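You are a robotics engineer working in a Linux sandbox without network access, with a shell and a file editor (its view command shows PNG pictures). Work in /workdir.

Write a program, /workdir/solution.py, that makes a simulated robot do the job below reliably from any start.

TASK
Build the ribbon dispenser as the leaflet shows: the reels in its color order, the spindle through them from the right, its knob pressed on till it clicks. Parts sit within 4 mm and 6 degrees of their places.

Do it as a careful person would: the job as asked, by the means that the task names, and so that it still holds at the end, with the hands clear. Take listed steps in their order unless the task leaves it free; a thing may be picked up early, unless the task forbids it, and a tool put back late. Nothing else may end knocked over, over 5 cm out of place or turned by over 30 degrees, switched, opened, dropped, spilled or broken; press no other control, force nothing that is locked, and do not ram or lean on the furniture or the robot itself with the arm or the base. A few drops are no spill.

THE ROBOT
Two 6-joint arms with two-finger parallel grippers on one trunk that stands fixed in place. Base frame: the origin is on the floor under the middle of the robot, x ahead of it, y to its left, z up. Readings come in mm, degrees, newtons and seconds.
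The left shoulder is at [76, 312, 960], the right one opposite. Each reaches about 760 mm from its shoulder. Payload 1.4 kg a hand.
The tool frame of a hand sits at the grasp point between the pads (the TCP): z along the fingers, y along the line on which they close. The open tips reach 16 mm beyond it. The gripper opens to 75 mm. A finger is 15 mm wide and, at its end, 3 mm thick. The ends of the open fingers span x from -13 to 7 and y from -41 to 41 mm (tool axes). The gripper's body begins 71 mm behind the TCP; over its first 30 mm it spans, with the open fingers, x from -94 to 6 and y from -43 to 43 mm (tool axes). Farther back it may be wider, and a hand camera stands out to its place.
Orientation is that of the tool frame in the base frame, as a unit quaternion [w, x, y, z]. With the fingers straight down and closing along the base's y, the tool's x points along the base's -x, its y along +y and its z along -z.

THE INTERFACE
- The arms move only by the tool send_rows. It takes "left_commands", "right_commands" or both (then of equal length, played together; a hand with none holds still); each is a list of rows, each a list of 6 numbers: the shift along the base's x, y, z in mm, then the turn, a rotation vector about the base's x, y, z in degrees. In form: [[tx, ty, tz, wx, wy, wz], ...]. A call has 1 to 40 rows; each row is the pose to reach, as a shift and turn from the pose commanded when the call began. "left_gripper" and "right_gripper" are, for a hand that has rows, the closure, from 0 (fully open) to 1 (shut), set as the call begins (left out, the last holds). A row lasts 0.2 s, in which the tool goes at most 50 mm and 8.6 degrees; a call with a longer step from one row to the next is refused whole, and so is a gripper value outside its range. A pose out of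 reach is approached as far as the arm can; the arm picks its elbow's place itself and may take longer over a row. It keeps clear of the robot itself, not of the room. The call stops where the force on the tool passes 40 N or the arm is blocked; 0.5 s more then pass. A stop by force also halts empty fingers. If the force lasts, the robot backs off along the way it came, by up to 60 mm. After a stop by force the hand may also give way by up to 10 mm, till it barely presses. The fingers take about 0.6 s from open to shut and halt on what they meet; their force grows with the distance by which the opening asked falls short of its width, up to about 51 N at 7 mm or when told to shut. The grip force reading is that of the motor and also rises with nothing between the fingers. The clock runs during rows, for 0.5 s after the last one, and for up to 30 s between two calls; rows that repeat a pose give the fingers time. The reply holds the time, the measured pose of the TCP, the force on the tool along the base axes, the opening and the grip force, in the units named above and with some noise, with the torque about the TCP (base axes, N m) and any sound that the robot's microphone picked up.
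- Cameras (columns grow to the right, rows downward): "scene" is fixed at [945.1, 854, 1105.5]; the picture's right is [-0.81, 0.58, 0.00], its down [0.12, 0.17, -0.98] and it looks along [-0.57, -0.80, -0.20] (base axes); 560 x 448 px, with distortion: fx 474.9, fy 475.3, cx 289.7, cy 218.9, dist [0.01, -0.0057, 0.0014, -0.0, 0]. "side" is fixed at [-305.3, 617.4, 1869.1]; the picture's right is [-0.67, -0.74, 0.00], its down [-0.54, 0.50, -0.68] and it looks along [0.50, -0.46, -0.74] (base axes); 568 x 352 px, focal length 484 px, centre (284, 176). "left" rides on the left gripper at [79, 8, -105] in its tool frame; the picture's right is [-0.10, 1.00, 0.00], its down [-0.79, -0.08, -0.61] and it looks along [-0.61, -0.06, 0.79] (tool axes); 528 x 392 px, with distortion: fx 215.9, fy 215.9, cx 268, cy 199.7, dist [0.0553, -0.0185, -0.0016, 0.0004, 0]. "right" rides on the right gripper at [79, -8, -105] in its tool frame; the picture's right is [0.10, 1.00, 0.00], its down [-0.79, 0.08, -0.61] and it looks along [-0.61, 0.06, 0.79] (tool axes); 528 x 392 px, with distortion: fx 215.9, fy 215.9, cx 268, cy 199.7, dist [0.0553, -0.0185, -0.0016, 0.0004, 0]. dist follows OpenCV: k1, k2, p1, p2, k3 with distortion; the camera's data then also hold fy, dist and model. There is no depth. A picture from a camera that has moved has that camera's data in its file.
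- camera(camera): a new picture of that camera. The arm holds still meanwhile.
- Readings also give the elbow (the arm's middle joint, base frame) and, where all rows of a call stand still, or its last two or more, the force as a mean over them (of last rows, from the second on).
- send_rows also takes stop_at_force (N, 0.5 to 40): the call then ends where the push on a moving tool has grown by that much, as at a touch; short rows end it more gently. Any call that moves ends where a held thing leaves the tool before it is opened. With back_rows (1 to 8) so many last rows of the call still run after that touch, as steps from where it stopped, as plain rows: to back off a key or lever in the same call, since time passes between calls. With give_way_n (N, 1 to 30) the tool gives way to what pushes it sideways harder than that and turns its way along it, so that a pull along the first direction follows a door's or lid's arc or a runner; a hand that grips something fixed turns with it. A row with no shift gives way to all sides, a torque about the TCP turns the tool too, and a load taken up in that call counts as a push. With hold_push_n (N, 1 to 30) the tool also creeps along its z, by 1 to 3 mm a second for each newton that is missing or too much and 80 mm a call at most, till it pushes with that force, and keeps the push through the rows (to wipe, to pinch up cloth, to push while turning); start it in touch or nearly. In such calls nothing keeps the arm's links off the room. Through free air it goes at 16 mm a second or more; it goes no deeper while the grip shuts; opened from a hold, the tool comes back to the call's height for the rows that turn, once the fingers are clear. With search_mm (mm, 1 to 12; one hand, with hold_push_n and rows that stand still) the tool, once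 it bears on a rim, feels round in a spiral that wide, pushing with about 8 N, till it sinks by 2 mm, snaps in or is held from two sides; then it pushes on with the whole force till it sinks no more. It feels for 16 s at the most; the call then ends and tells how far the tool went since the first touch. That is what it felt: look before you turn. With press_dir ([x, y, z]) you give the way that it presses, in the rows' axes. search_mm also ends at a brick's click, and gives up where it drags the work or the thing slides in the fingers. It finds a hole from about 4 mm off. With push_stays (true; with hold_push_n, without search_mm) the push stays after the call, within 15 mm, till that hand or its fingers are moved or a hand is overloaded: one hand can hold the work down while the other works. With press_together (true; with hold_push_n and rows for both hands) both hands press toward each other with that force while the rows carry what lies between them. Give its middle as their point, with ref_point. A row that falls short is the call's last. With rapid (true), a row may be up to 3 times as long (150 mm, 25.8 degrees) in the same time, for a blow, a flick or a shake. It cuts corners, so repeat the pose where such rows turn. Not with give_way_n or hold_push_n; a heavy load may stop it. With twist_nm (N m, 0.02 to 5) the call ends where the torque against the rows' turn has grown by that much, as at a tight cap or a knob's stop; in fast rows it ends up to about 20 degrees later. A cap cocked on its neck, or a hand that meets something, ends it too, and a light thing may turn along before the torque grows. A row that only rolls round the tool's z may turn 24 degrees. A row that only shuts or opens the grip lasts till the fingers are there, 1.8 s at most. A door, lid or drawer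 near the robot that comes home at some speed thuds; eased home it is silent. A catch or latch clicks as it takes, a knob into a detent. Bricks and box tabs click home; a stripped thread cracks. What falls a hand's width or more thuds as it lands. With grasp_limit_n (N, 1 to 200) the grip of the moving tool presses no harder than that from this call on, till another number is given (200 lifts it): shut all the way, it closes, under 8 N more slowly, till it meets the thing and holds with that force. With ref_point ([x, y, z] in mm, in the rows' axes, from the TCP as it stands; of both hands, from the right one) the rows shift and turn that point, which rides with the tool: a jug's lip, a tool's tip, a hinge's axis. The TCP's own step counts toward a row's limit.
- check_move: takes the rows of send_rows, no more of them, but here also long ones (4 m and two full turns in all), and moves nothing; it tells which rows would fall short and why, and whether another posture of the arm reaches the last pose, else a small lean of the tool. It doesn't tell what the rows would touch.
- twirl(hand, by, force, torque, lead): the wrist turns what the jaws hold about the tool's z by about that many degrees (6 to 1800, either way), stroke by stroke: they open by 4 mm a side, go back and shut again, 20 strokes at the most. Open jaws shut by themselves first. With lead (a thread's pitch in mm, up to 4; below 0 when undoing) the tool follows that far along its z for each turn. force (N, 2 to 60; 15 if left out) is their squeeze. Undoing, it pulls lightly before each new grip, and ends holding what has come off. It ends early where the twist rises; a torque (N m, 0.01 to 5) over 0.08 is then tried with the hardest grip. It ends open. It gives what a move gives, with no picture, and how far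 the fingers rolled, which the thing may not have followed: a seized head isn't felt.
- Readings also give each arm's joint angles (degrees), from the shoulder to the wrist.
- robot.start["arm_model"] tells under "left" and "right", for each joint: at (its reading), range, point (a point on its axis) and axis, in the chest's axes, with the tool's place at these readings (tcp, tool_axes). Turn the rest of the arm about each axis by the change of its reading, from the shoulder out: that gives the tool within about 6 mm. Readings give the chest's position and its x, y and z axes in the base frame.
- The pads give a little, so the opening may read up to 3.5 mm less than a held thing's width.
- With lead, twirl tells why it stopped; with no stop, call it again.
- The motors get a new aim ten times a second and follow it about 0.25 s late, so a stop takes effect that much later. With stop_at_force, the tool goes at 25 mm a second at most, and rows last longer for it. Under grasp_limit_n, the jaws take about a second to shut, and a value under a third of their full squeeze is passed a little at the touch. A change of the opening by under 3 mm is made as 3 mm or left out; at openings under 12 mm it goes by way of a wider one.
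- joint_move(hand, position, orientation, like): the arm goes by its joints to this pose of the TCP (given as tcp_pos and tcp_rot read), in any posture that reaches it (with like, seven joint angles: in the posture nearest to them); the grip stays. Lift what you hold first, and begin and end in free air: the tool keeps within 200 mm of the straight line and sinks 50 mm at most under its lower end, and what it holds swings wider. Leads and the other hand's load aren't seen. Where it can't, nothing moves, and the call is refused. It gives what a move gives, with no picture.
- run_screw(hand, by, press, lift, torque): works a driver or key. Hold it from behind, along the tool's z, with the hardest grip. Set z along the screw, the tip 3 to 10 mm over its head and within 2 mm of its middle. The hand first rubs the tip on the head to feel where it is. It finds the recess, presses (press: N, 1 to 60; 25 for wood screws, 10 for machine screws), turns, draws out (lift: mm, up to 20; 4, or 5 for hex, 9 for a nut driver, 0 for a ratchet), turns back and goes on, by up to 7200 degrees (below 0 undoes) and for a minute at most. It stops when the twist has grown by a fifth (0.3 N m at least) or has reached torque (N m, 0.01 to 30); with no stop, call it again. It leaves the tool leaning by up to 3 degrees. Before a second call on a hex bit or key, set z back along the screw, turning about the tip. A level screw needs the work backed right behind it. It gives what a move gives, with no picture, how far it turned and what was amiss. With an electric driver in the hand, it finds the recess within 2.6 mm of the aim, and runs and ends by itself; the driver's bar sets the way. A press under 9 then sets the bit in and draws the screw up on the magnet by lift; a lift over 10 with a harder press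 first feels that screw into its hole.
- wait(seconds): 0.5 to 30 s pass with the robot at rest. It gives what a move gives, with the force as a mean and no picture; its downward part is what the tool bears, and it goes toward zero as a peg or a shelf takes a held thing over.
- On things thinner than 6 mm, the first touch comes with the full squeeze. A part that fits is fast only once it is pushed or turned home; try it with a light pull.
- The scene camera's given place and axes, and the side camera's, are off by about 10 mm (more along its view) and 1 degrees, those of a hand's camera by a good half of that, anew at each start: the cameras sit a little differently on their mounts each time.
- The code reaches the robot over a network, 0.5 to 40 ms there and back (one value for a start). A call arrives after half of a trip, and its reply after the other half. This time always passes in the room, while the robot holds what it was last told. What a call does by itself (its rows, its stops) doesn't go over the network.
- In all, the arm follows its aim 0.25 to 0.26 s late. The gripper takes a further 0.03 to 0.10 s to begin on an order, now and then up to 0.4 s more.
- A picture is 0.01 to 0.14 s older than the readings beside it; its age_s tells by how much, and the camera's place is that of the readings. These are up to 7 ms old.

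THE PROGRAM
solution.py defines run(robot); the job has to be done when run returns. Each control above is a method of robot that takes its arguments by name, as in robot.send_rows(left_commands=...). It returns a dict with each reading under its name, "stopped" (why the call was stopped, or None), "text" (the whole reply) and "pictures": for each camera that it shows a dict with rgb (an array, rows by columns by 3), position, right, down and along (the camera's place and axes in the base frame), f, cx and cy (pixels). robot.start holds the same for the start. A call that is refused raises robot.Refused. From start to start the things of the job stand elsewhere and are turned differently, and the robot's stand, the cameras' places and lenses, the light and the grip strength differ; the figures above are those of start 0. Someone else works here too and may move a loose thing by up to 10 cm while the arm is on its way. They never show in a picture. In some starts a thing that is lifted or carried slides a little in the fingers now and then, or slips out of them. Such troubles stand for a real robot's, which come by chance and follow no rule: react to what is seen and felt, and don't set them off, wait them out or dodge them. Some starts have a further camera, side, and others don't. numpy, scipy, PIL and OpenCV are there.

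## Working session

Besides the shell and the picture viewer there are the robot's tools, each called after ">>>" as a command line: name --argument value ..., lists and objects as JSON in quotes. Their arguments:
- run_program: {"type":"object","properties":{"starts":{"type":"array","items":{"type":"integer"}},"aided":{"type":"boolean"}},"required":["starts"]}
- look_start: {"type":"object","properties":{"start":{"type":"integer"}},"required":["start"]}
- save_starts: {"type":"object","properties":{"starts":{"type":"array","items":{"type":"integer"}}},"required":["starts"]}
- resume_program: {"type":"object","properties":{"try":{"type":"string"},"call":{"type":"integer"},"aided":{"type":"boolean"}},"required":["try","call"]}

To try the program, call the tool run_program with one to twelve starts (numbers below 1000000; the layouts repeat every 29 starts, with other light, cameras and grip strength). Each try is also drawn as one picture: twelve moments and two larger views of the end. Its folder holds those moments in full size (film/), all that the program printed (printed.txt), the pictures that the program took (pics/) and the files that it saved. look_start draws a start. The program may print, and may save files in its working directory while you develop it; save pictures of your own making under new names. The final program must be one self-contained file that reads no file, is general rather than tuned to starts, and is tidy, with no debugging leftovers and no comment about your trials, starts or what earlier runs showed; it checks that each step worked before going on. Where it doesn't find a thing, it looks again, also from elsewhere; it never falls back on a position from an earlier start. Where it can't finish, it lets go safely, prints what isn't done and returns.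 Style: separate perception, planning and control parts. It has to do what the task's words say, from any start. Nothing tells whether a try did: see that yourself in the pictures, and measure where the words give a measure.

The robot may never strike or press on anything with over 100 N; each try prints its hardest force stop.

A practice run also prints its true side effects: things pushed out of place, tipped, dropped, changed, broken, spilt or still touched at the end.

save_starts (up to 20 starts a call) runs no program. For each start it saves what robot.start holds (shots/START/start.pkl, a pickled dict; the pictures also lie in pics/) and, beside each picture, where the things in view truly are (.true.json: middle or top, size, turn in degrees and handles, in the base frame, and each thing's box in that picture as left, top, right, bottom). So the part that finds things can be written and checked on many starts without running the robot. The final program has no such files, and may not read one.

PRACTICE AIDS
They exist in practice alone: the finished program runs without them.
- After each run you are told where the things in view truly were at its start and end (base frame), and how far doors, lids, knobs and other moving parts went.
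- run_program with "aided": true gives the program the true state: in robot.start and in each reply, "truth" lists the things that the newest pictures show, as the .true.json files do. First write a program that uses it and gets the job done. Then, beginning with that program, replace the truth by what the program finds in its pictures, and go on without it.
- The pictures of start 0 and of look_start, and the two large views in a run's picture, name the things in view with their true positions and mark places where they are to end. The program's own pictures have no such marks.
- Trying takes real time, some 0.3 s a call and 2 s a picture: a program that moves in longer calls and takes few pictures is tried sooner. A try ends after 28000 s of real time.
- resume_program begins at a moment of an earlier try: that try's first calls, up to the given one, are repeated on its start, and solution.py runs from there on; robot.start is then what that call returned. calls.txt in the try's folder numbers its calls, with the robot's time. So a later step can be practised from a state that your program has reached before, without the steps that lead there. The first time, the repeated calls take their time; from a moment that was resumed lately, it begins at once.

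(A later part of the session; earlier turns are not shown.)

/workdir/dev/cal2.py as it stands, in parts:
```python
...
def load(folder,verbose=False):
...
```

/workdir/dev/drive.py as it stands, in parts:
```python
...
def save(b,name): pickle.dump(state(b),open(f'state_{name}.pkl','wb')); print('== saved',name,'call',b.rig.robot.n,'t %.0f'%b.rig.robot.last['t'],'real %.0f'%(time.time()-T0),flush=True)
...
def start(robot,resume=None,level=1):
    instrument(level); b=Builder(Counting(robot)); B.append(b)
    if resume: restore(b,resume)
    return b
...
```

```bash
cd /workdir; cat src/n_moving.py src/o_scouting.py src/p_handling.py src/q_seating.py src/r_building.py; cat dev/ed.py
```

```text
class Mover:
    """Moves the arms through free air."""

    def __init__(self, planner):
        self.planner, self.rig = planner, planner.rig

    def travel(self, arm, q, alone=True):
        """Takes an arm to these joint angles; alone, the other arm is parked first if it is in the way."""
        other = self.rig.other(arm)
        if alone and clearance(arm_bodies(arm, q[None], arm.opening, arm.load), self.planner.other_arm(arm, 50))[0] < FAR:
            self.park(other)
        way = self.planner.route(arm, q)
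        if way is None and alone:
            self.park(other)
            way = self.planner.route(arm, q)
        if way is None:
            raise Setback(f"no clear way is found for the {arm.name} arm")
        arm.swing(way)

    def park(self, arm):
        rest = self.planner.rest(arm)
        if abs(arm.q - rest).max() > 3:
            self.travel(arm, rest, alone=False)

    def to_view(self, arm, points, hiding, beside=(), downward=40, later=()):
        """Takes an arm to where its camera sees these points well, while the other stays; tells whether it got there."""
        for q in itertools.islice(self.planner.viewpoints(arm, points, hiding, beside, downward, later), 6):
            way = self.planner.route(arm, q)
            if way is not None:
                arm.swing(way)
                return True
        return False

    def open_hand(self, arm, widest):
        """Opens the fingers as far toward the widest as there is room."""
        openings = np.arange(arm.opening + 5, max(widest, arm.opening + 5) + 1, 2.0)
        obstacles = self.planner.obstacles(arm, arm.load) + self.planner.other_arm(arm, 0)
        gaps = clearance(hand_bodies(np.array([arm.tool()] * len(openings)), openings)[:2], obstacles)
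        arm.relax()
        arm.grip(openings[max(np.sum(np.minimum.accumulate(gaps) > 3) - 1, 0)])

    def draw_back(self, arm, distance=STAND_OFF):
        """Takes the tool away from what it is near, along the clearest of a few straight lines."""
        tool = arm.tool()
        ways = unit([-tool[:3, 2], EZ - 2 * tool[:3, 2], EZ - tool[:3, 2] / 2, EZ, arm.side * EY, -EX])
        obstacles = self.planner.obstacles(arm) + self.planner.other_arm(arm, 0)
        costs = 0.3 * np.arange(len(ways))
        for k, way in enumerate(ways):
            tools = shifted(tool, np.outer(np.linspace(0.15, 1, 6) * distance, way))
            gaps = clearance(arm_bodies(arm, arm.model.joints_for(tools), arm.opening, arm.load), obstacles)
            costs[k] += np.maximum(4 - gaps, 0).mean() + 100 * (arm.model.room(tools).min() < min(0.5, arm.model.room(tool) - 0.3))
        arm.line(shifted(tool, distance * ways[np.argmin(costs)]), free=False)
class Scout:
    """Carries the cameras to where they find the board and the parts."""

    # Tool poses of the first look round: x, y, z, yaw, tilt and roll for the left arm, mirrored for the right.
    SURVEY = ((340, 280, 1000, 0, 15, 0), (400, 300, 960, 10, 30, 25), (400, 200, 930, -15, 35, 0), (420, 130, 920, -40, 35, 0),
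              (430, 150, 920, 0, 45, 0), (430, 230, 930, -20, 10, -40), (430, 260, 930, -20, 10, 45), (400, 300, 930, -60, 30, 0),
              (400, 380, 960, 0, 20, 0))
    # Places on the board that a search goes round.
    PLACES = np.array([(x, y, 0) for x in (-120, 20, 150) for y in (-380, -240, -90, 90, 240, 360)], float)

    def __init__(self, mover, watch):
        self.mover, self.watch, self.planner = mover, watch, mover.planner
        self.rig, self.kit = watch.rig, watch.kit

    def survey(self):
        """Finds the board, and in the same pictures all the parts that they show well."""
        for arm in self.rig.arms:
            arm.jump(self.planner.rest(arm))
        sights = []
        for arm in self.rig.arms:
            sights.append([])
            for x, y, z, yaw, tilt, roll in self.SURVEY:
                arm.swing([joints_for(arm.side, aimed([x, y * arm.side, z], yaw * arm.side, tilt, roll * arm.side))[0]])
                sights[-1].append(self.rig.sight(arm))
            arm.swing([self.planner.rest(arm)])
        self.watch.calibrate(sights)
        pictures = [sight.picture for own in sights for sight in own]
        kit = self.kit
        for part in [kit.base, kit.rail] + kit.posts + kit.reels + [kit.spindle, kit.knob]:
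            self.watch.search(part, pictures)
        if all(post.lies is not None for post in kit.posts):
            kit.posts[0].lies, kit.posts[1].lies = sorted((post.lies for post in kit.posts), key=lambda T: T[1, 3])

    def pictures_of(self, points, count, *without):
        """Close pictures of some points from unlike sides, by whichever free arm is nearer."""
        pictures = []
        free = sorted((arm for arm in self.rig.arms if not arm.load), key=lambda arm: norm(apply(arm.model.stand, [60, 300 * arm.side, 960]) - points.mean(0)))
        for _ in range(count):
            for arm in free:
                if not self.rig.other(arm).load:
                    self.mover.park(self.rig.other(arm))
                if self.mover.to_view(arm, points, self.kit.things(*without), [origin(p.pose) for p in pictures], 55):
                    pictures.append(self.watch.look(arm))
                    break
        return pictures

    def inspect(self, part):
        """Looks at a part closely from two sides, and finds it anew in those pictures."""
        pictures = self.pictures_of(apply(part.lies, part.shape.skin[::1 + len(part.shape.skin) // 20]), 2, part)
        return bool(pictures) and self.watch.search(part, pictures)

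    def find(self, part, last_seen=None):
        """Looks for a part round where it was last seen, then all over the board."""
        start = np.zeros(3) if last_seen is None else origin(last_seen) * [1, 1, 0]
        places = self.PLACES[np.argsort(norm(self.PLACES - start))]
        pictures = []
        for place in ([] if last_seen is None else [start]) + list(places):
            part.lies = None
            pictures = pictures[-3:] + self.pictures_of(place + circle(70, 10, 8), 1, part)
            if pictures and self.watch.search(part, pictures) and self.inspect(part):
                return
        part.lies = None
        raise GiveUp(f"the {part.name} is not found")
class Handler:
    """Takes parts, passes them from hand to hand and lays them down."""

    def __init__(self, mover, watch):
        self.mover, self.watch, self.planner = mover, watch, mover.planner
        self.rig, self.kit = watch.rig, watch.kit

    def _see(self, part, arm):
        """Checks in a new picture that the part is where the grasp was planned for."""
        planned, pictures = part.pose, [self.watch.look(arm)]
        if part.holder:
            if not self.watch.follow(part, pictures):
                raise Setback(f"the {part.name} is not seen in the other hand")
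        elif not self.watch.follow(part, pictures) and not self.watch.search(part, pictures):
            part.doubtful = True
            raise Setback(f"the {part.name} is not where it was")
        if apart(part.kind, part.pose, planned) > 9:
            part.doubtful = not part.holder
            raise Setback(f"the {part.name} is {apart(part.kind, part.pose, planned):.0f} mm from where it was")
        if not part.holder:
            part.lies = part.kind.nearest(part.lies, planned)

    def grasp(self, part, arm, grasp, alone=True):
        """Closes a hand on a part, where it lies or as the other hand holds it."""
        if abs(arm.opening - open_width(grasp)) > 3:
            arm.grip(open_width(grasp))
        self.mover.travel(arm, arm.model.joints_for(backed(part.pose @ grasp.tool, STAND_OFF)), alone)
        self._see(part, arm)
        arm.line(part.pose @ grasp.tool)
        self._see(part, arm)
        tool = part.pose @ grasp.tool
        arm.settle(tool, [(0, 0, 8)], tolerances(tool, (1.8, 1.5, 1.5), (2.5, 3, 2.5)), 4)
        T = part.pose
        arm.grip(0, part.kind.squeeze)
        if not -4.5 < arm.opening - grasp.width < 3:
            part.doubtful = not part.holder
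            raise Setback(f"the fingers stand {arm.opening:.0f} mm apart on the {part.name}")
        if part.holder:
            self.let_go(part)
        arm.load, part.holder, part.grasp, part.seated = part, arm, grasp, False
        part.in_hand = squared(inverse(arm.tool()) @ T, grasp)

    def let_go(self, part):
        arm = part.holder
        self.mover.open_hand(arm, open_width(part.grasp, 16))
        part.lies, part.holder, arm.load = part.pose, None, None
        self.mover.draw_back(arm)

    def measure_hold(self, part):
        if not self.watch.follow(part, [self.watch.look(part.holder)]):
            part.doubtful = True
            raise Setback(f"the {part.name} is not seen in the hand")

    def pick(self, part, hold, way_out):
        self.grasp(part, hold.arm, hold.grasp)
        hold.arm.line(shifted(hold.arm.tool(), way_out), free=False)
        self.measure_hold(part)

    def hand_over(self, part, taker, station):
        giver = part.holder
        self.mover.travel(giver, giver.model.joints_for(station @ inverse(part.in_hand)))
        self.measure_hold(part)
        self.grasp(part, taker.arm, taker.grasp, alone=False)
        self.measure_hold(part)

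    def lay_down(self, part, station):
        arm = part.holder
        self.mover.travel(arm, arm.model.joints_for(shifted(station, LIFT * EZ) @ inverse(part.in_hand)))
        self.measure_hold(part)
        arm.line(shifted(station, 0.5 * EZ) @ inverse(part.in_hand), free=False)
        self.let_go(part)
        part.doubtful = not self.watch.follow(part, [self.watch.look(arm)])


def squared(in_hand, grasp):
    """A part's pose in the hand once the pads have centred it and lie on it."""
    closing, middle = grasp.tool[:3, 1], origin(grasp.tool)
    centre = apply(in_hand, middle)
    return pose(centre * [1, 0, 1], turn_onto(in_hand[:3, :3] @ closing, EY) @ in_hand[:3, :3]) @ pose(-middle)
class Seater:
    """Puts a held part into its seat, watched by both hand cameras."""

    HOVER = 5.0
    PRESS_FORCES = (3, 6, 9, 12, 15, 18, 22, 26, 30, 34)

    def __init__(self, handler):
        self.handler, self.mover, self.watch, self.planner = handler, handler.mover, handler.watch, handler.planner
        self.rig, self.kit = handler.rig, handler.kit

    def way_in(self, part):
        return self.kit.base.lies[:3, :3] @ part.kind.way_in

    def short(self, part):
        return progress(self.kit, part, part.pose)[0]

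    def goal(self, part, short):
        """The tool's pose with the part on its way in, so far short of home."""
        home = part.kind.nearest(self.kit.home(part), part.pose)
        return shifted(home, -short * self.way_in(part)) @ inverse(part.in_hand)

    def measure(self, part, eyes):
        pictures = [self.watch.look(arm) for arm in eyes]
        for thing in (self.kit.base, part):
            if not self.watch.follow(thing, pictures):
                thing.doubtful = True
                raise Setback(f"the {thing.name} is not seen where it should be")

    def come_near(self, part):
        """Carries the part to before its seat, and the other hand's camera to where it sees both. Gives the arms that look."""
        arm, kind = part.holder, part.kind
        other = self.rig.other(arm)
        tool, _ = Transfer(self.planner, part).seat_for(arm, part.grasp._replace(tool=inverse(part.in_hand)))
        self.mover.travel(arm, arm.model.joints_for(shifted(tool, -self.way_in(part) * (kind.entry + kind.lead))))
        points = apply(self.goal(part, kind.entry + 10) @ part.in_hand, np.vstack([part.shape.skin[::1 + len(part.shape.skin) // 20], kind.tips.repeat(3, 0)]))
        hiding = self.kit.things(part) + [body[:2] for body in arm_bodies(arm, arm.q, arm.opening)]
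        later = arm.model.joints_for(np.array([self.goal(part, -10), self.goal(part, kind.entry / 2), backed(self.goal(part, 0), STAND_OFF)]))
        eyes = [arm] + [other] * self.mover.to_view(other, points, hiding, [origin(arm.tool() @ arm.model.mount)], 35, later)
        self.measure(part, eyes)
        return eyes

    def aim(self, part, mouth, aside):
        """Brings the part to where a stroke of one joint takes it into a mouth; gives that stroke for each mm."""
        arm, kind, way_in = part.holder, part.kind, self.way_in(part)
        stroke, slant = arm.stroke_for(apply(part.pose, kind.tips).mean(0), way_in)
        target = shifted(self.goal(part, mouth), aside - self.HOVER * slant)
        metric = tolerances(self.kit.base.lies, *kind.aim)
        metric[:3, :3] = metric[:3, :3] @ (np.eye(3) + np.outer(way_in - slant, way_in))
        if norm(difference(target, arm.tool()) * [1, 1, 1, 2, 2, 2]) > 8:
            arm.line(target, free=mouth == kind.entry)
        arm.settle(target, apply(part.in_hand, kind.tips), metric, 10)
        return stroke

    def enter(self, part, eyes, mouth):
        """Finds the way into a mouth; where the part lands on its rim it is drawn back and aimed anew, a little to one side."""
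        arm, kind = part.holder, part.kind
        for attempt in range(9):
            aside = self.planner.random.normal(size=3) * kind.aim[0] * (kind.way_in == 0) * (attempt % 3 > 0)
            if attempt % 3 == 0:
                self.aim(part, mouth, aside)
                self.measure(part, eyes)
            stroke = self.aim(part, mouth, aside)
            inside = arm.q + stroke * (self.short(part) - mouth + 1.5)
            onward = arm.straight(arm.model.frames(inside, arm.way)[6], self.goal(part, mouth - 9), 4)
            arm.follow([*eased(arm.q, inside, 4), inside, *onward], free=False)
            if self.short(part) < mouth - 4:
                return
            arm.line(self.goal(part, mouth + self.HOVER), free=False)
        raise Setback(f"the {part.name} does not find its way in")

    def push_home(self, part):
        for beyond in (1, 4, 8):
            part.holder.line(self.goal(part, -beyond), step=4, free=False)
            if self.short(part) < 1.5:
                break

    def back_up(self, arm):
        """Takes hold of the spindle's head, so that the knob has something to be pressed against."""
        spindle = self.kit.spindle
        self.handler.grasp(spindle, arm, Transfer(self.planner, spindle).hold_in_seat(arm), alone=False)
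        arm.relax()

    def press(self, knob):
        """Presses knob and spindle together, harder and harder, until the knob clicks."""
        way = self.way_in(knob)
        pushes = {knob.holder: way, self.kit.spindle.holder: -way}
        starts = {arm: (arm.q, arm.bend(push, origin(arm.load.pose)), origin(arm.load.pose)) for arm, push in pushes.items()}
        self.rig.heard, last = "", 0
        for force in self.PRESS_FORCES:
            ramp = np.linspace(last, force, 4)[[1, 2, 3, 3]]
            self.rig.send({arm: [arm.leading(q, np.clip(2 * bend, -1, 1)) + f * bend for f in ramp] for arm, (q, bend, _) in starts.items()})
            last = force
            if "click" in self.rig.heard or max(norm(origin(arm.load.pose) - place) for arm, (_, _, place) in starts.items()) > 15:
                break
        self.rig.send({arm: np.linspace(arm.command, arm.resting(arm.q), 5)[1:] for arm in starts})
        if "click" not in self.rig.heard:
            raise Setback("the knob does not click")

    def seat(self, part):
        eyes = self.come_near(part)
        if part is self.kit.knob:
            self.back_up(self.rig.other(part.holder))
            self.enter(part, eyes[:1], part.kind.entry)
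            self.press(part)
            self.handler.let_go(self.kit.spindle)
            self.kit.spindle.seated = True
        else:
            for mouth in part.kind.mouths:
                self.enter(part, eyes, mouth)
            self.push_home(part)
        self.handler.let_go(part)
        self.check(part, eyes)

    def check(self, part, eyes):
        pictures = [self.watch.look(arm) for arm in eyes]
        self.watch.follow(self.kit.base, pictures)
        part.doubtful = not self.watch.follow(part, pictures)
        part.seated = not part.doubtful and in_seat(self.kit, part)
        if not part.seated:
            raise Setback(f"the {part.name} is not seen in its seat")
class Builder:
    """Goes through the leaflet's steps."""

    def __init__(self, robot):
        self.rig, self.kit = Rig(robot), Kit()
        self.planner, self.watch = Planner(self.rig, self.kit), Watch(self.rig, self.kit)
        self.mover = Mover(self.planner)
        self.scout, self.handler = Scout(self.mover, self.watch), Handler(self.mover, self.watch)
        self.seater = Seater(self.handler)

    def bring(self, part):
        """Takes the part, changes the hold until one suits its seat, and seats it."""
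        for changes in range(4):
            transfer = Transfer(self.planner, part)
            hold, change, _ = transfer.plan(changes)
            if not part.holder:
                self.handler.pick(part, hold, transfer.way_out())
            if change is None:
                return self.seater.seat(part)
            taker, station, in_air = change
            if in_air:
                self.handler.hand_over(part, taker, station)
            else:
                self.handler.lay_down(part, station)
        raise Setback(f"the {part.name} comes no nearer its seat")

    def recover(self):
        """After a setback: notes what the hands still hold, and takes them into free air."""
        for arm in self.rig.arms:
            part = arm.load
            if part and arm.opening < part.grasp.width - 4.5:
                part.lies, part.doubtful, part.holder, arm.load = part.pose, True, None, None
            if arm.load is self.kit.spindle and self.kit.knob.holder:
                self.handler.let_go(arm.load)
            elif not arm.load and arm.opening < 70:
                self.mover.open_hand(arm, arm.opening + 30)
            if self.planner.gauge(arm)(arm.q[None])[0] < 8:
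                self.mover.draw_back(arm)

    def refresh(self, part):
        """Makes sure of where the base and the part are."""
        for thing in (self.kit.base, part):
            if not thing.holder and (thing.lies is None or thing.doubtful and not self.scout.inspect(thing)):
                self.scout.find(thing, thing.lies)
            thing.doubtful = False
        part.seated = not part.holder and in_seat(self.kit, part)

    def fit(self, part):
        for attempt in range(6):
            try:
                if attempt:
                    self.recover()
                self.refresh(part)
                if not part.seated:
                    self.bring(part)
                return
            except Setback as setback:
                print(f"{part.name}: {setback}")
        raise GiveUp(f"the {part.name} is not fitted")
def sub(f,a,b,n=1):
    import glob
    f=f if '/' in f else glob.glob('/workdir/src/'+f+'*')[0]
    s=open(f).read(); assert s.count(a)>=1,(f,a); open(f,'w').write(s.replace(a,b) if n==0 else s.replace(a,b,n))
def between(f,a,b,new):
    import glob
    f=f if '/' in f else glob.glob('/workdir/src/'+f+'*')[0]
    s=open(f).read(); i=s.index(a); j=s.index(b,i+1) if b else len(s); open(f,'w').write(s[:i]+new+s[j:])
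```

```bash
cd /workdir; ls shots | tr '\n' ' '; ls shots/3 shots/3/pics; cat shots/3/pics/000_right.true.json | head -c 1500; ls runs; ls dev; cat dev/mont.py; cat dev/see.py; cat dev/plan.py; cat dev/off.py
```

```text
0 1 10 11 12 13 14 15 16 17 18 19 2 20 21 22 23 24 25 26 27 28 3 4 5 6 7 8 9 shots/3:
pics
start.pkl

shots/3/pics:
000_left.json
000_left.png
000_left.true.json
000_right.json
000_right.png
000_right.true.json
000_scene.json
000_scene.png
000_scene.true.json
000_side.json
000_side.png
000_side.true.json
{"time_s": 0.0, "things": [{"name": "dispenser base", "centre": [450.0, 60.0, 771.0], "size": [210.0, 80.0, 44.0], "yaw": -89.0, "tilt": 0, "foot_top_z": [749.0, 793.0], "box": [426, 196, 541, 248]}, {"name": "end post", "centre": [498.0, 261.0, 799.0], "size": [12.0, 52.0, 100.0], "yaw": -89.0, "tilt": 0, "foot_top_z": [749.0, 849.0]}, {"name": "end post", "centre": [498.0, 341.0, 799.0], "size": [12.0, 52.0, 100.0], "yaw": -89.0, "tilt": 0, "foot_top_z": [749.0, 849.0]}, {"name": "ribbon reel", "centre": [381.0, -146.0, 760.0], "size": [56.0, 56.0, 22.0], "yaw": 167.0, "tilt": 0, "foot_top_z": [749.0, 771.0], "box": [390, 159, 434, 195]}, {"name": "ribbon reel", "centre": [318.0, 373.0, 760.0], "size": [56.0, 56.0, 22.0], "yaw": -102.0, "tilt": 0, "foot_top_z": [749.0, 771.0]}, {"name": "ribbon reel", "centre": [395.0, -340.0, 760.0], "size": [56.0, 56.0, 22.0], "yaw": -80.0, "tilt": 0, "foot_top_z": [749.0, 771.0], "box": [279, 150, 314, 186]}, {"name": "ribbon reel", "centre": [348.0, 218.0, 760.0], "size": [56.0, 56.0, 22.0], "yaw": 66.0, "tilt": 0, "foot_top_z": [749.0, 771.0]}, {"name": "ribbon reel", "centre": [403.0, 310.0, 760.0], "size": [56.0, 56.0, 22.0], "yaw": -121.0, "tilt": 0, "foot_top_z": [749.0, 771.0]}, {"name": "reel spindle", "centre":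 [305.0, 53.0, 765.0], "size": [24.0, 24.0, 209.0], "yaw": -179.0, "tilt": 90, "foot_top_z": [751.0, 779.0], "box": [495, 136, 541, 155]}, {"name": "top rail", "centre": [513.0, -271.0, 763.0], "size": [200.0, 30.0, 12.0],002_start1
004_start4
005_start2
005_start7
006_start2
007_start2
008_start2
009_start5
010_start5
011_start5
012_start5
013_start5
014_start0
014_start13
014_start15
014_start23
014_start24
014_start3
014_start8
014_start9
015_start5
016_start5
017_start5
018_start5
019_start5
020_start5
021_start5
022_start5
023_start5
024_start5
025_start5
026_start5
__pycache__
c1.py
c2.py
c3.py
c4.py
cal.pkl
cal2.py
cam.py
col.py
crop.py
dbg.py
dims.py
drive.py
e1.py
e2.py
e3.py
e4.py
e5.py
ed.py
exp_fine.py
f1.py
f2.py
f3.py
f4.py
f5.py
film.py
g1.py
g2.py
grid.py
h1.py
k0.py
k1.py
k2.py
k3.py
k4.py
k5.py
kin.py
leaf.py
lib.py
m1.py
m2.py
m3.py
mont.py
off.py
p.sh
plan.py
plot.py
probe.py
probe2.py
probes.pkl
rig0.py
s1.py
see.py
srch.py
t1.py
t2.py
tab.py
tab2.py
tru.py
v1.py
views.pkl
import sys,pickle,numpy as np,cv2
from PIL import Image
def mont(ims,cols,out,scale=1):
    ims=[cv2.resize(i,None,fx=scale,fy=scale,interpolation=cv2.INTER_CUBIC) if scale!=1 else i for i in ims]
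    h=max(i.shape[0] for i in ims);w=max(i.shape[1] for i in ims)
    rows=(len(ims)+cols-1)//cols
    W=np.zeros((rows*h,cols*w,3),np.uint8)
    for k,i in enumerate(ims): W[k//cols*h:k//cols*h+i.shape[0],k%cols*w:k%cols*w+i.shape[1]]=i
    Image.fromarray(W).save(out)
def lab(im,t):
    im=np.ascontiguousarray(im).copy(); cv2.putText(im,str(t),(4,14),0,0.5,(255,255,0),1); return im
"""usage: see.py run part r call call ... : crops round a part with the fitted outlines"""
from drive import *
from crop import crop
KIT=Kit(); BY={p.name:p for p in [KIT.base]+KIT.parts}
def folder(run): return sorted(glob.glob(f'/workdir/runs/{run}*'))[0]
def entries(run): return {e['n']:e for e in pickle.load(open(folder(run)+'/log.pkl','rb'))}
def picture(e):
    R=e['read']; K=e['K']; p=Picture(dict(rgb=e['rgb'],position=R[:3,3],right=R[:3,0],down=R[:3,1],along=R[:3,2],f=K[0,0],fy=K[1,1],cx=K[0,2],cy=K[1,2],dist=e['dist']))
    p.pose,p.located,p.spread=e['pose'],e['located'],e['spread']; p.hands=[(SHAPES[k],T) for k,T in e['hands']]; return p
def name_of(s): return [n for n in BY if n.startswith(s)][0]
if __name__=='__main__':
    E=entries(sys.argv[1]); names=[name_of(s) for s in sys.argv[2].split(',')]; r=float(sys.argv[3]); ims=[]; size=int(os.environ.get('S',300))
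    for n in sys.argv[4:]:
        e=E[int(n)]; p=picture(e); T=e['parts'][names[0]]
        items=[(BY[k].shape,e['parts'][k]) for k in names if e['parts'][k] is not None]*(not os.environ.get('RAW'))+(p.hands[:2] if os.environ.get('F') else [])
        at=apply(T,eval(os.environ.get('AT','[0,0,0]')))
        ims.append(lab(crop(p,at,r,size,items) if r else overlay(p,items,1),n))
    mont(ims,int(os.environ.get('C',4)),'/workdir/view/a.png')
from tru import *
import types
class FakeArm:
    def __init__(s,name,stand):
        s.name,s.side=name,SIDES[name]; s.model=ArmModel(s.side); s.model.first_stand=stand; s.model._derive(); s.opening=75; s.load=None; s.way=np.zeros(6)
        s.q=joints_for(s.side,aimed([300,380*s.side,1020],0,15))[0]
    def tool(s): return s.model.frames(s.q)[6]
def world(start):
    T=truth(start); stand=inverse(board_of(T)); rig=types.SimpleNamespace(); rig.arms=[FakeArm(n,stand) for n in SIDES]; rig.other=lambda a:rig.arms[a is rig.arms[0]]
    kit=Kit(); P=true_poses(start); kit.base.lies=P['base']
    for part,k in zip(kit.parts,['post0','post1',*REELS_FROM_LEFT,'spindle','knob','rail']): part.lies=P[k]
    t=[t for t in T if t['name']=='top rail'][0]
    if t['tilt']:
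        best=min([kit.rail.lies@turn(EX,a) for a in np.linspace(-1,1,2)*min(t['tilt'],np.degrees((t['foot_top_z'][1]-t['foot_top_z'][0]-12)/200))],key=lambda R:-clearance([Obstacle(RAIL,R[None],0)],BENCH[:2]+[Obstacle(FIXTURES[2],np.eye(4),0)])[0]); kit.rail.lies=best
    return rig,kit,Planner(rig,kit)
def desc(T):
    z=T[:3,2]; return 'y%.0f t%.0f'%(np.degrees(np.arctan2(z[1],z[0])),np.degrees(np.arccos(-z[2])))
if __name__=='__main__':
  for s in map(int,sys.argv[1:]):
    rig,kit,pl=world(s); out=[]; t0=time.time()
    for part in kit.parts:
        tr=Transfer(pl,part)
        try:
            hold,ch,cost=tr.plan(); last=ch[0] if ch else hold
            out.append('%s %s%s %.1f'%(part.name[:2],hold.arm.name[0].upper(),('' if not ch else ('>' if ch[2] else '_')+ch[0].arm.name[0].upper()),cost)+('' if len(sys.argv)>3 else ' [%s w%d|%s w%d]'%(desc(part.lies@hold.grasp.tool),hold.grasp.width,desc(tr.seat_for(last.arm,last.grasp)[0]),last.grasp.width)))
        except Setback as e: out.append('%s FAIL(%s)'%(part.name[:2],str(e)[:6]))
        part.lies=kit.home(part); part.seated=True
    print(s,'%.0fs'%(time.time()-t0),' | '.join(out),flush=True)
from see import *
class NoRobot:
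    def __init__(s): s.start=pickle.load(open('/workdir/shots/0/start.pkl','rb')); s.n=0
def offline(run,name,n=None):
    b=Builder(NoRobot()); restore(b,folder(run)+f'/state_{name}.pkl')
    if n:
        E=entries(run)
        for k in sorted(E):
            if k<=n:
                a=[a for a in b.rig.arms if a.name==E[k]['arm']][0]; a.q,a.way,a.opening=E[k]['q'],E[k]['way'],E[k]['opening']
        for p in [b.kit.base]+b.kit.parts: p.lies=E[n]['parts'][p.name]
    return b
def hold(b,part,arm): part.in_hand=inverse(arm.tool())@part.lies; part.holder=arm; arm.load=part
```

```bash
cd /workdir; cat dev/leaf.py dev/tru.py dev/film.py; python3 - <<'E'
import pickle,numpy as np
s=pickle.load(open('shots/3/start.pkl','rb')); print(s.keys()); print(s.get('truth') and len(s['truth'])); print(s['text'][:300])
import json
j=json.load(open('shots/3/pics/000_right.true.json')); print(j.keys()); 
for t in j['things']: print(t)
E
ls view | head -30
```

```text
import json,pickle,glob,numpy as np,cv2
from PIL import Image
def proj(p,X):
    d=X-p['position']; x=d@p['right']; y=d@p['down']; z=d@p['along']
    x=x/z;y=y/z
    if 'dist' in p:
        k1,k2,p1,p2,k3=p['dist']; r=x*x+y*y; s=1+k1*r+k2*r*r+k3*r**3
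        x,y=x*s+2*p1*x*y+p2*(r+2*x*x), y*s+p1*(r+2*y*y)+2*p2*x*y
    return np.stack([p['f']*x+p['cx'],p.get('fy',p['f'])*y+p['cy']],-1)
tiles=[]
for s in range(29):
    d=pickle.load(open(f'shots/{s}/start.pkl','rb'))
    b=[t for f in glob.glob(f'shots/{s}/pics/*.true.json') for t in json.load(open(f))['things'] if t['name']=='dispenser base'][0]
    c=np.array(b['centre'])
    p=d['pictures']['side']
    v,u=np.mgrid[0:300,0:400]
    a=np.radians(50)
    X=np.stack([c[0]+175+(300-v)*np.cos(a)*1.1,c[1]+(200-u)*1.1,745+(300-v)*np.sin(a)*1.1],-1)
    m=proj(p,X).astype(np.float32)
    t=cv2.remap(p['rgb'],m[...,0],m[...,1],cv2.INTER_CUBIC)
    cv2.putText(t,str(s),(5,20),0,0.7,(255,0,0),2)
    tiles.append(t)
tiles.append(tiles[0]*0)
Image.fromarray(np.vstack([np.hstack(tiles[i*5:i*5+5]) for i in range(6)])).save('view/a.png')
from cal2 import *
def board_of(T):
    b=[t for t in T if t['name']=='dispenser base'][0]
    B=shifted(turn(EZ,b['yaw']+90),[*b['centre'][:2],749])@pose([-40,0,0]); return B
def true_poses(start):
    T=truth(start); Bi=inverse(board_of(T)); out={}
    P=lambda t:apply(Bi,t['centre']); yaw0=rotvec(Bi)[2]
    by=lambda n:sorted([t for t in T if t['name']==n],key=lambda t:-t['centre'][1])
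    out['base']=pose([40,0,0])
    for k,t in enumerate(by('end post')): out['post%d'%(1-k)]=pose([*P(t)[:2],48])
    r=by('ribbon reel'); L=sorted(r[:3],key=lambda t:-t['centre'][1]); y=L[0]; rest=sorted(L[1:],key=lambda t:t['centre'][0])
    for n,t in zip(('yellow','pink','green','red','blue'),[y]+rest+r[3:]): out[n]=pose(P(t))
    t=by('spindle knob')[0]; out['knob']=pose(P(t))
    if t['tilt']==90: out['knob']=shifted(turn(EZ,t['yaw']+yaw0)@turn(EX,90),P(t))
    out['spindle']=shifted(ACROSS,[-105.5,-99.3,16])
    t=by('top rail')[0]; out['rail']=shifted(turn(EZ,t['yaw']+yaw0+90),P(t))
    return out
REELS={c:k.shape for c,k in REEL_KINDS.items()}
SH=dict(base=BASE,post0=POST,post1=POST,knob=KNOB,spindle=SPINDLE,rail=RAIL,**REELS)
import sys,glob
from PIL import Image
f=sorted(glob.glob(f'/workdir/runs/{sys.argv[1]}*'))[0]; fs=sorted(glob.glob(f+'/film/*.png')); fs=[fs[int(k)] for k in sys.argv[2:]]
print([x.split('/')[-1] for x in fs])
ims=[Image.open(x).crop((130,60,520,360)) for x in fs]; w,h=ims[0].size; C=min(len(ims),3)
o=Image.new('RGB',(w*C,h*((len(ims)+C-1)//C)))
for k,i in enumerate(ims): o.paste(i,(w*(k%C),h*(k//C)))
o.save('/workdir/view/a.png')
dict_keys(['stopped', 'text', 't', 'left_tcp_pos', 'left_tcp_rot', 'left_contact_force', 'left_torque', 'left_opening', 'left_finger_force', 'left_joint angles', 'left_elbow', 'right_tcp_pos', 'right_tcp_rot', 'right_contact_force', 'right_torque', 'right_opening', 'right_finger_force', 'right_joint angles', 'right_elbow', 'chest position', 'chest axes', 'pictures', 'arm_model'])
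None
t: 0.0
left_tcp_pos: [320.6, 231.1, 977.2]
left_tcp_rot: [0.003, 0.003, 1.0, -0.004]
left_contact_force: [-0.8, 0.9, -0.2]
left_torque: [-0.03, 0.01, 0.02]
left_opening: 75.0
left_finger_force: 0.0
left_joint angles: [12.6, 8.3, 0.0, 96.2, 75.0, 89.6, 12.2]
left_elbow: [117.0, 287.1, 1220.9]
right_t
dict_keys(['time_s', 'things'])
{'name': 'dispenser base', 'centre': [450.0, 60.0, 771.0], 'size': [210.0, 80.0, 44.0], 'yaw': -89.0, 'tilt': 0, 'foot_top_z': [749.0, 793.0], 'box': [426, 196, 541, 248]}
{'name': 'end post', 'centre': [498.0, 261.0, 799.0], 'size': [12.0, 52.0, 100.0], 'yaw': -89.0, 'tilt': 0, 'foot_top_z': [749.0, 849.0]}
{'name': 'end post', 'centre': [498.0, 341.0, 799.0], 'size': [12.0, 52.0, 100.0], 'yaw': -89.0, 'tilt': 0, 'foot_top_z': [749.0, 849.0]}
{'name': 'ribbon reel', 'centre': [381.0, -146.0, 760.0], 'size': [56.0, 56.0, 22.0], 'yaw': 167.0, 'tilt': 0, 'foot_top_z': [749.0, 771.0], 'box': [390, 159, 434, 195]}
{'name': 'ribbon reel', 'centre': [318.0, 373.0, 760.0], 'size': [56.0, 56.0, 22.0], 'yaw': -102.0, 'tilt': 0, 'foot_top_z': [749.0, 771.0]}
{'name': 'ribbon reel', 'centre': [395.0, -340.0, 760.0], 'size': [56.0, 56.0, 22.0], 'yaw': -80.0, 'tilt': 0, 'foot_top_z': [749.0, 771.0], 'box': [279, 150, 314, 186]}
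{'name': 'ribbon reel', 'centre': [348.0, 218.0, 760.0], 'size': [56.0, 56.0, 22.0], 'yaw': 66.0, 'tilt': 0, 'foot_top_z': [749.0, 771.0]}
{'name': 'ribbon reel', 'centre': [403.0, 310.0, 760.0], 'size': [56.0, 56.0, 22.0], 'yaw': -121.0, 'tilt': 0, 'foot_top_z': [749.0, 771.0]}
{'name': 'reel spindle', 'centre': [305.0, 53.0, 765.0], 'size': [24.0, 24.0, 209.0], 'yaw': -179.0, 'tilt': 90, 'foot_top_z': [751.0, 779.0], 'box': [495, 136, 541, 155]}
{'name': 'top rail', 'centre': [513.0, -271.0, 763.0], 'size': [200.0, 30.0, 12.0], 'yaw': 86.0, 'tilt': 0, 'foot_top_z': [757.0, 769.0], 'box': [266, 208, 331, 234]}
{'name': 'spindle knob', 'centre': [268.0, -233.0, 759.0], 'size': [24.0, 23.0, 20.0], 'yaw': -18.0, 'tilt': 0, 'foot_top_z': [749.0, 769.0], 'box': [384, 85, 410, 108]}
{'name': 'ribbon dispenser board', 'centre': [410.0, 60.0, 752.0], 'size': [840.0, 320.0, 25.0], 'yaw': -89.0, 'tilt': 0, 'foot_top_z': [740.0, 765.0], 'box': [269, 63, 541, 266]}
a.png
b.png
s0.png
s13.png
s15.png
s23.png
s24.png
s3.png
s8.png
s9.png
```

```bash
cd /workdir; python3 dev/leaf.py; python3 - <<'E'
from PIL import Image
im=Image.open('/workdir/view/a.png'); print(im.size); im.resize((1200,1080),Image.LANCZOS).save('/workdir/view/a.png')
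E
```

```text
(2000, 1800)
```

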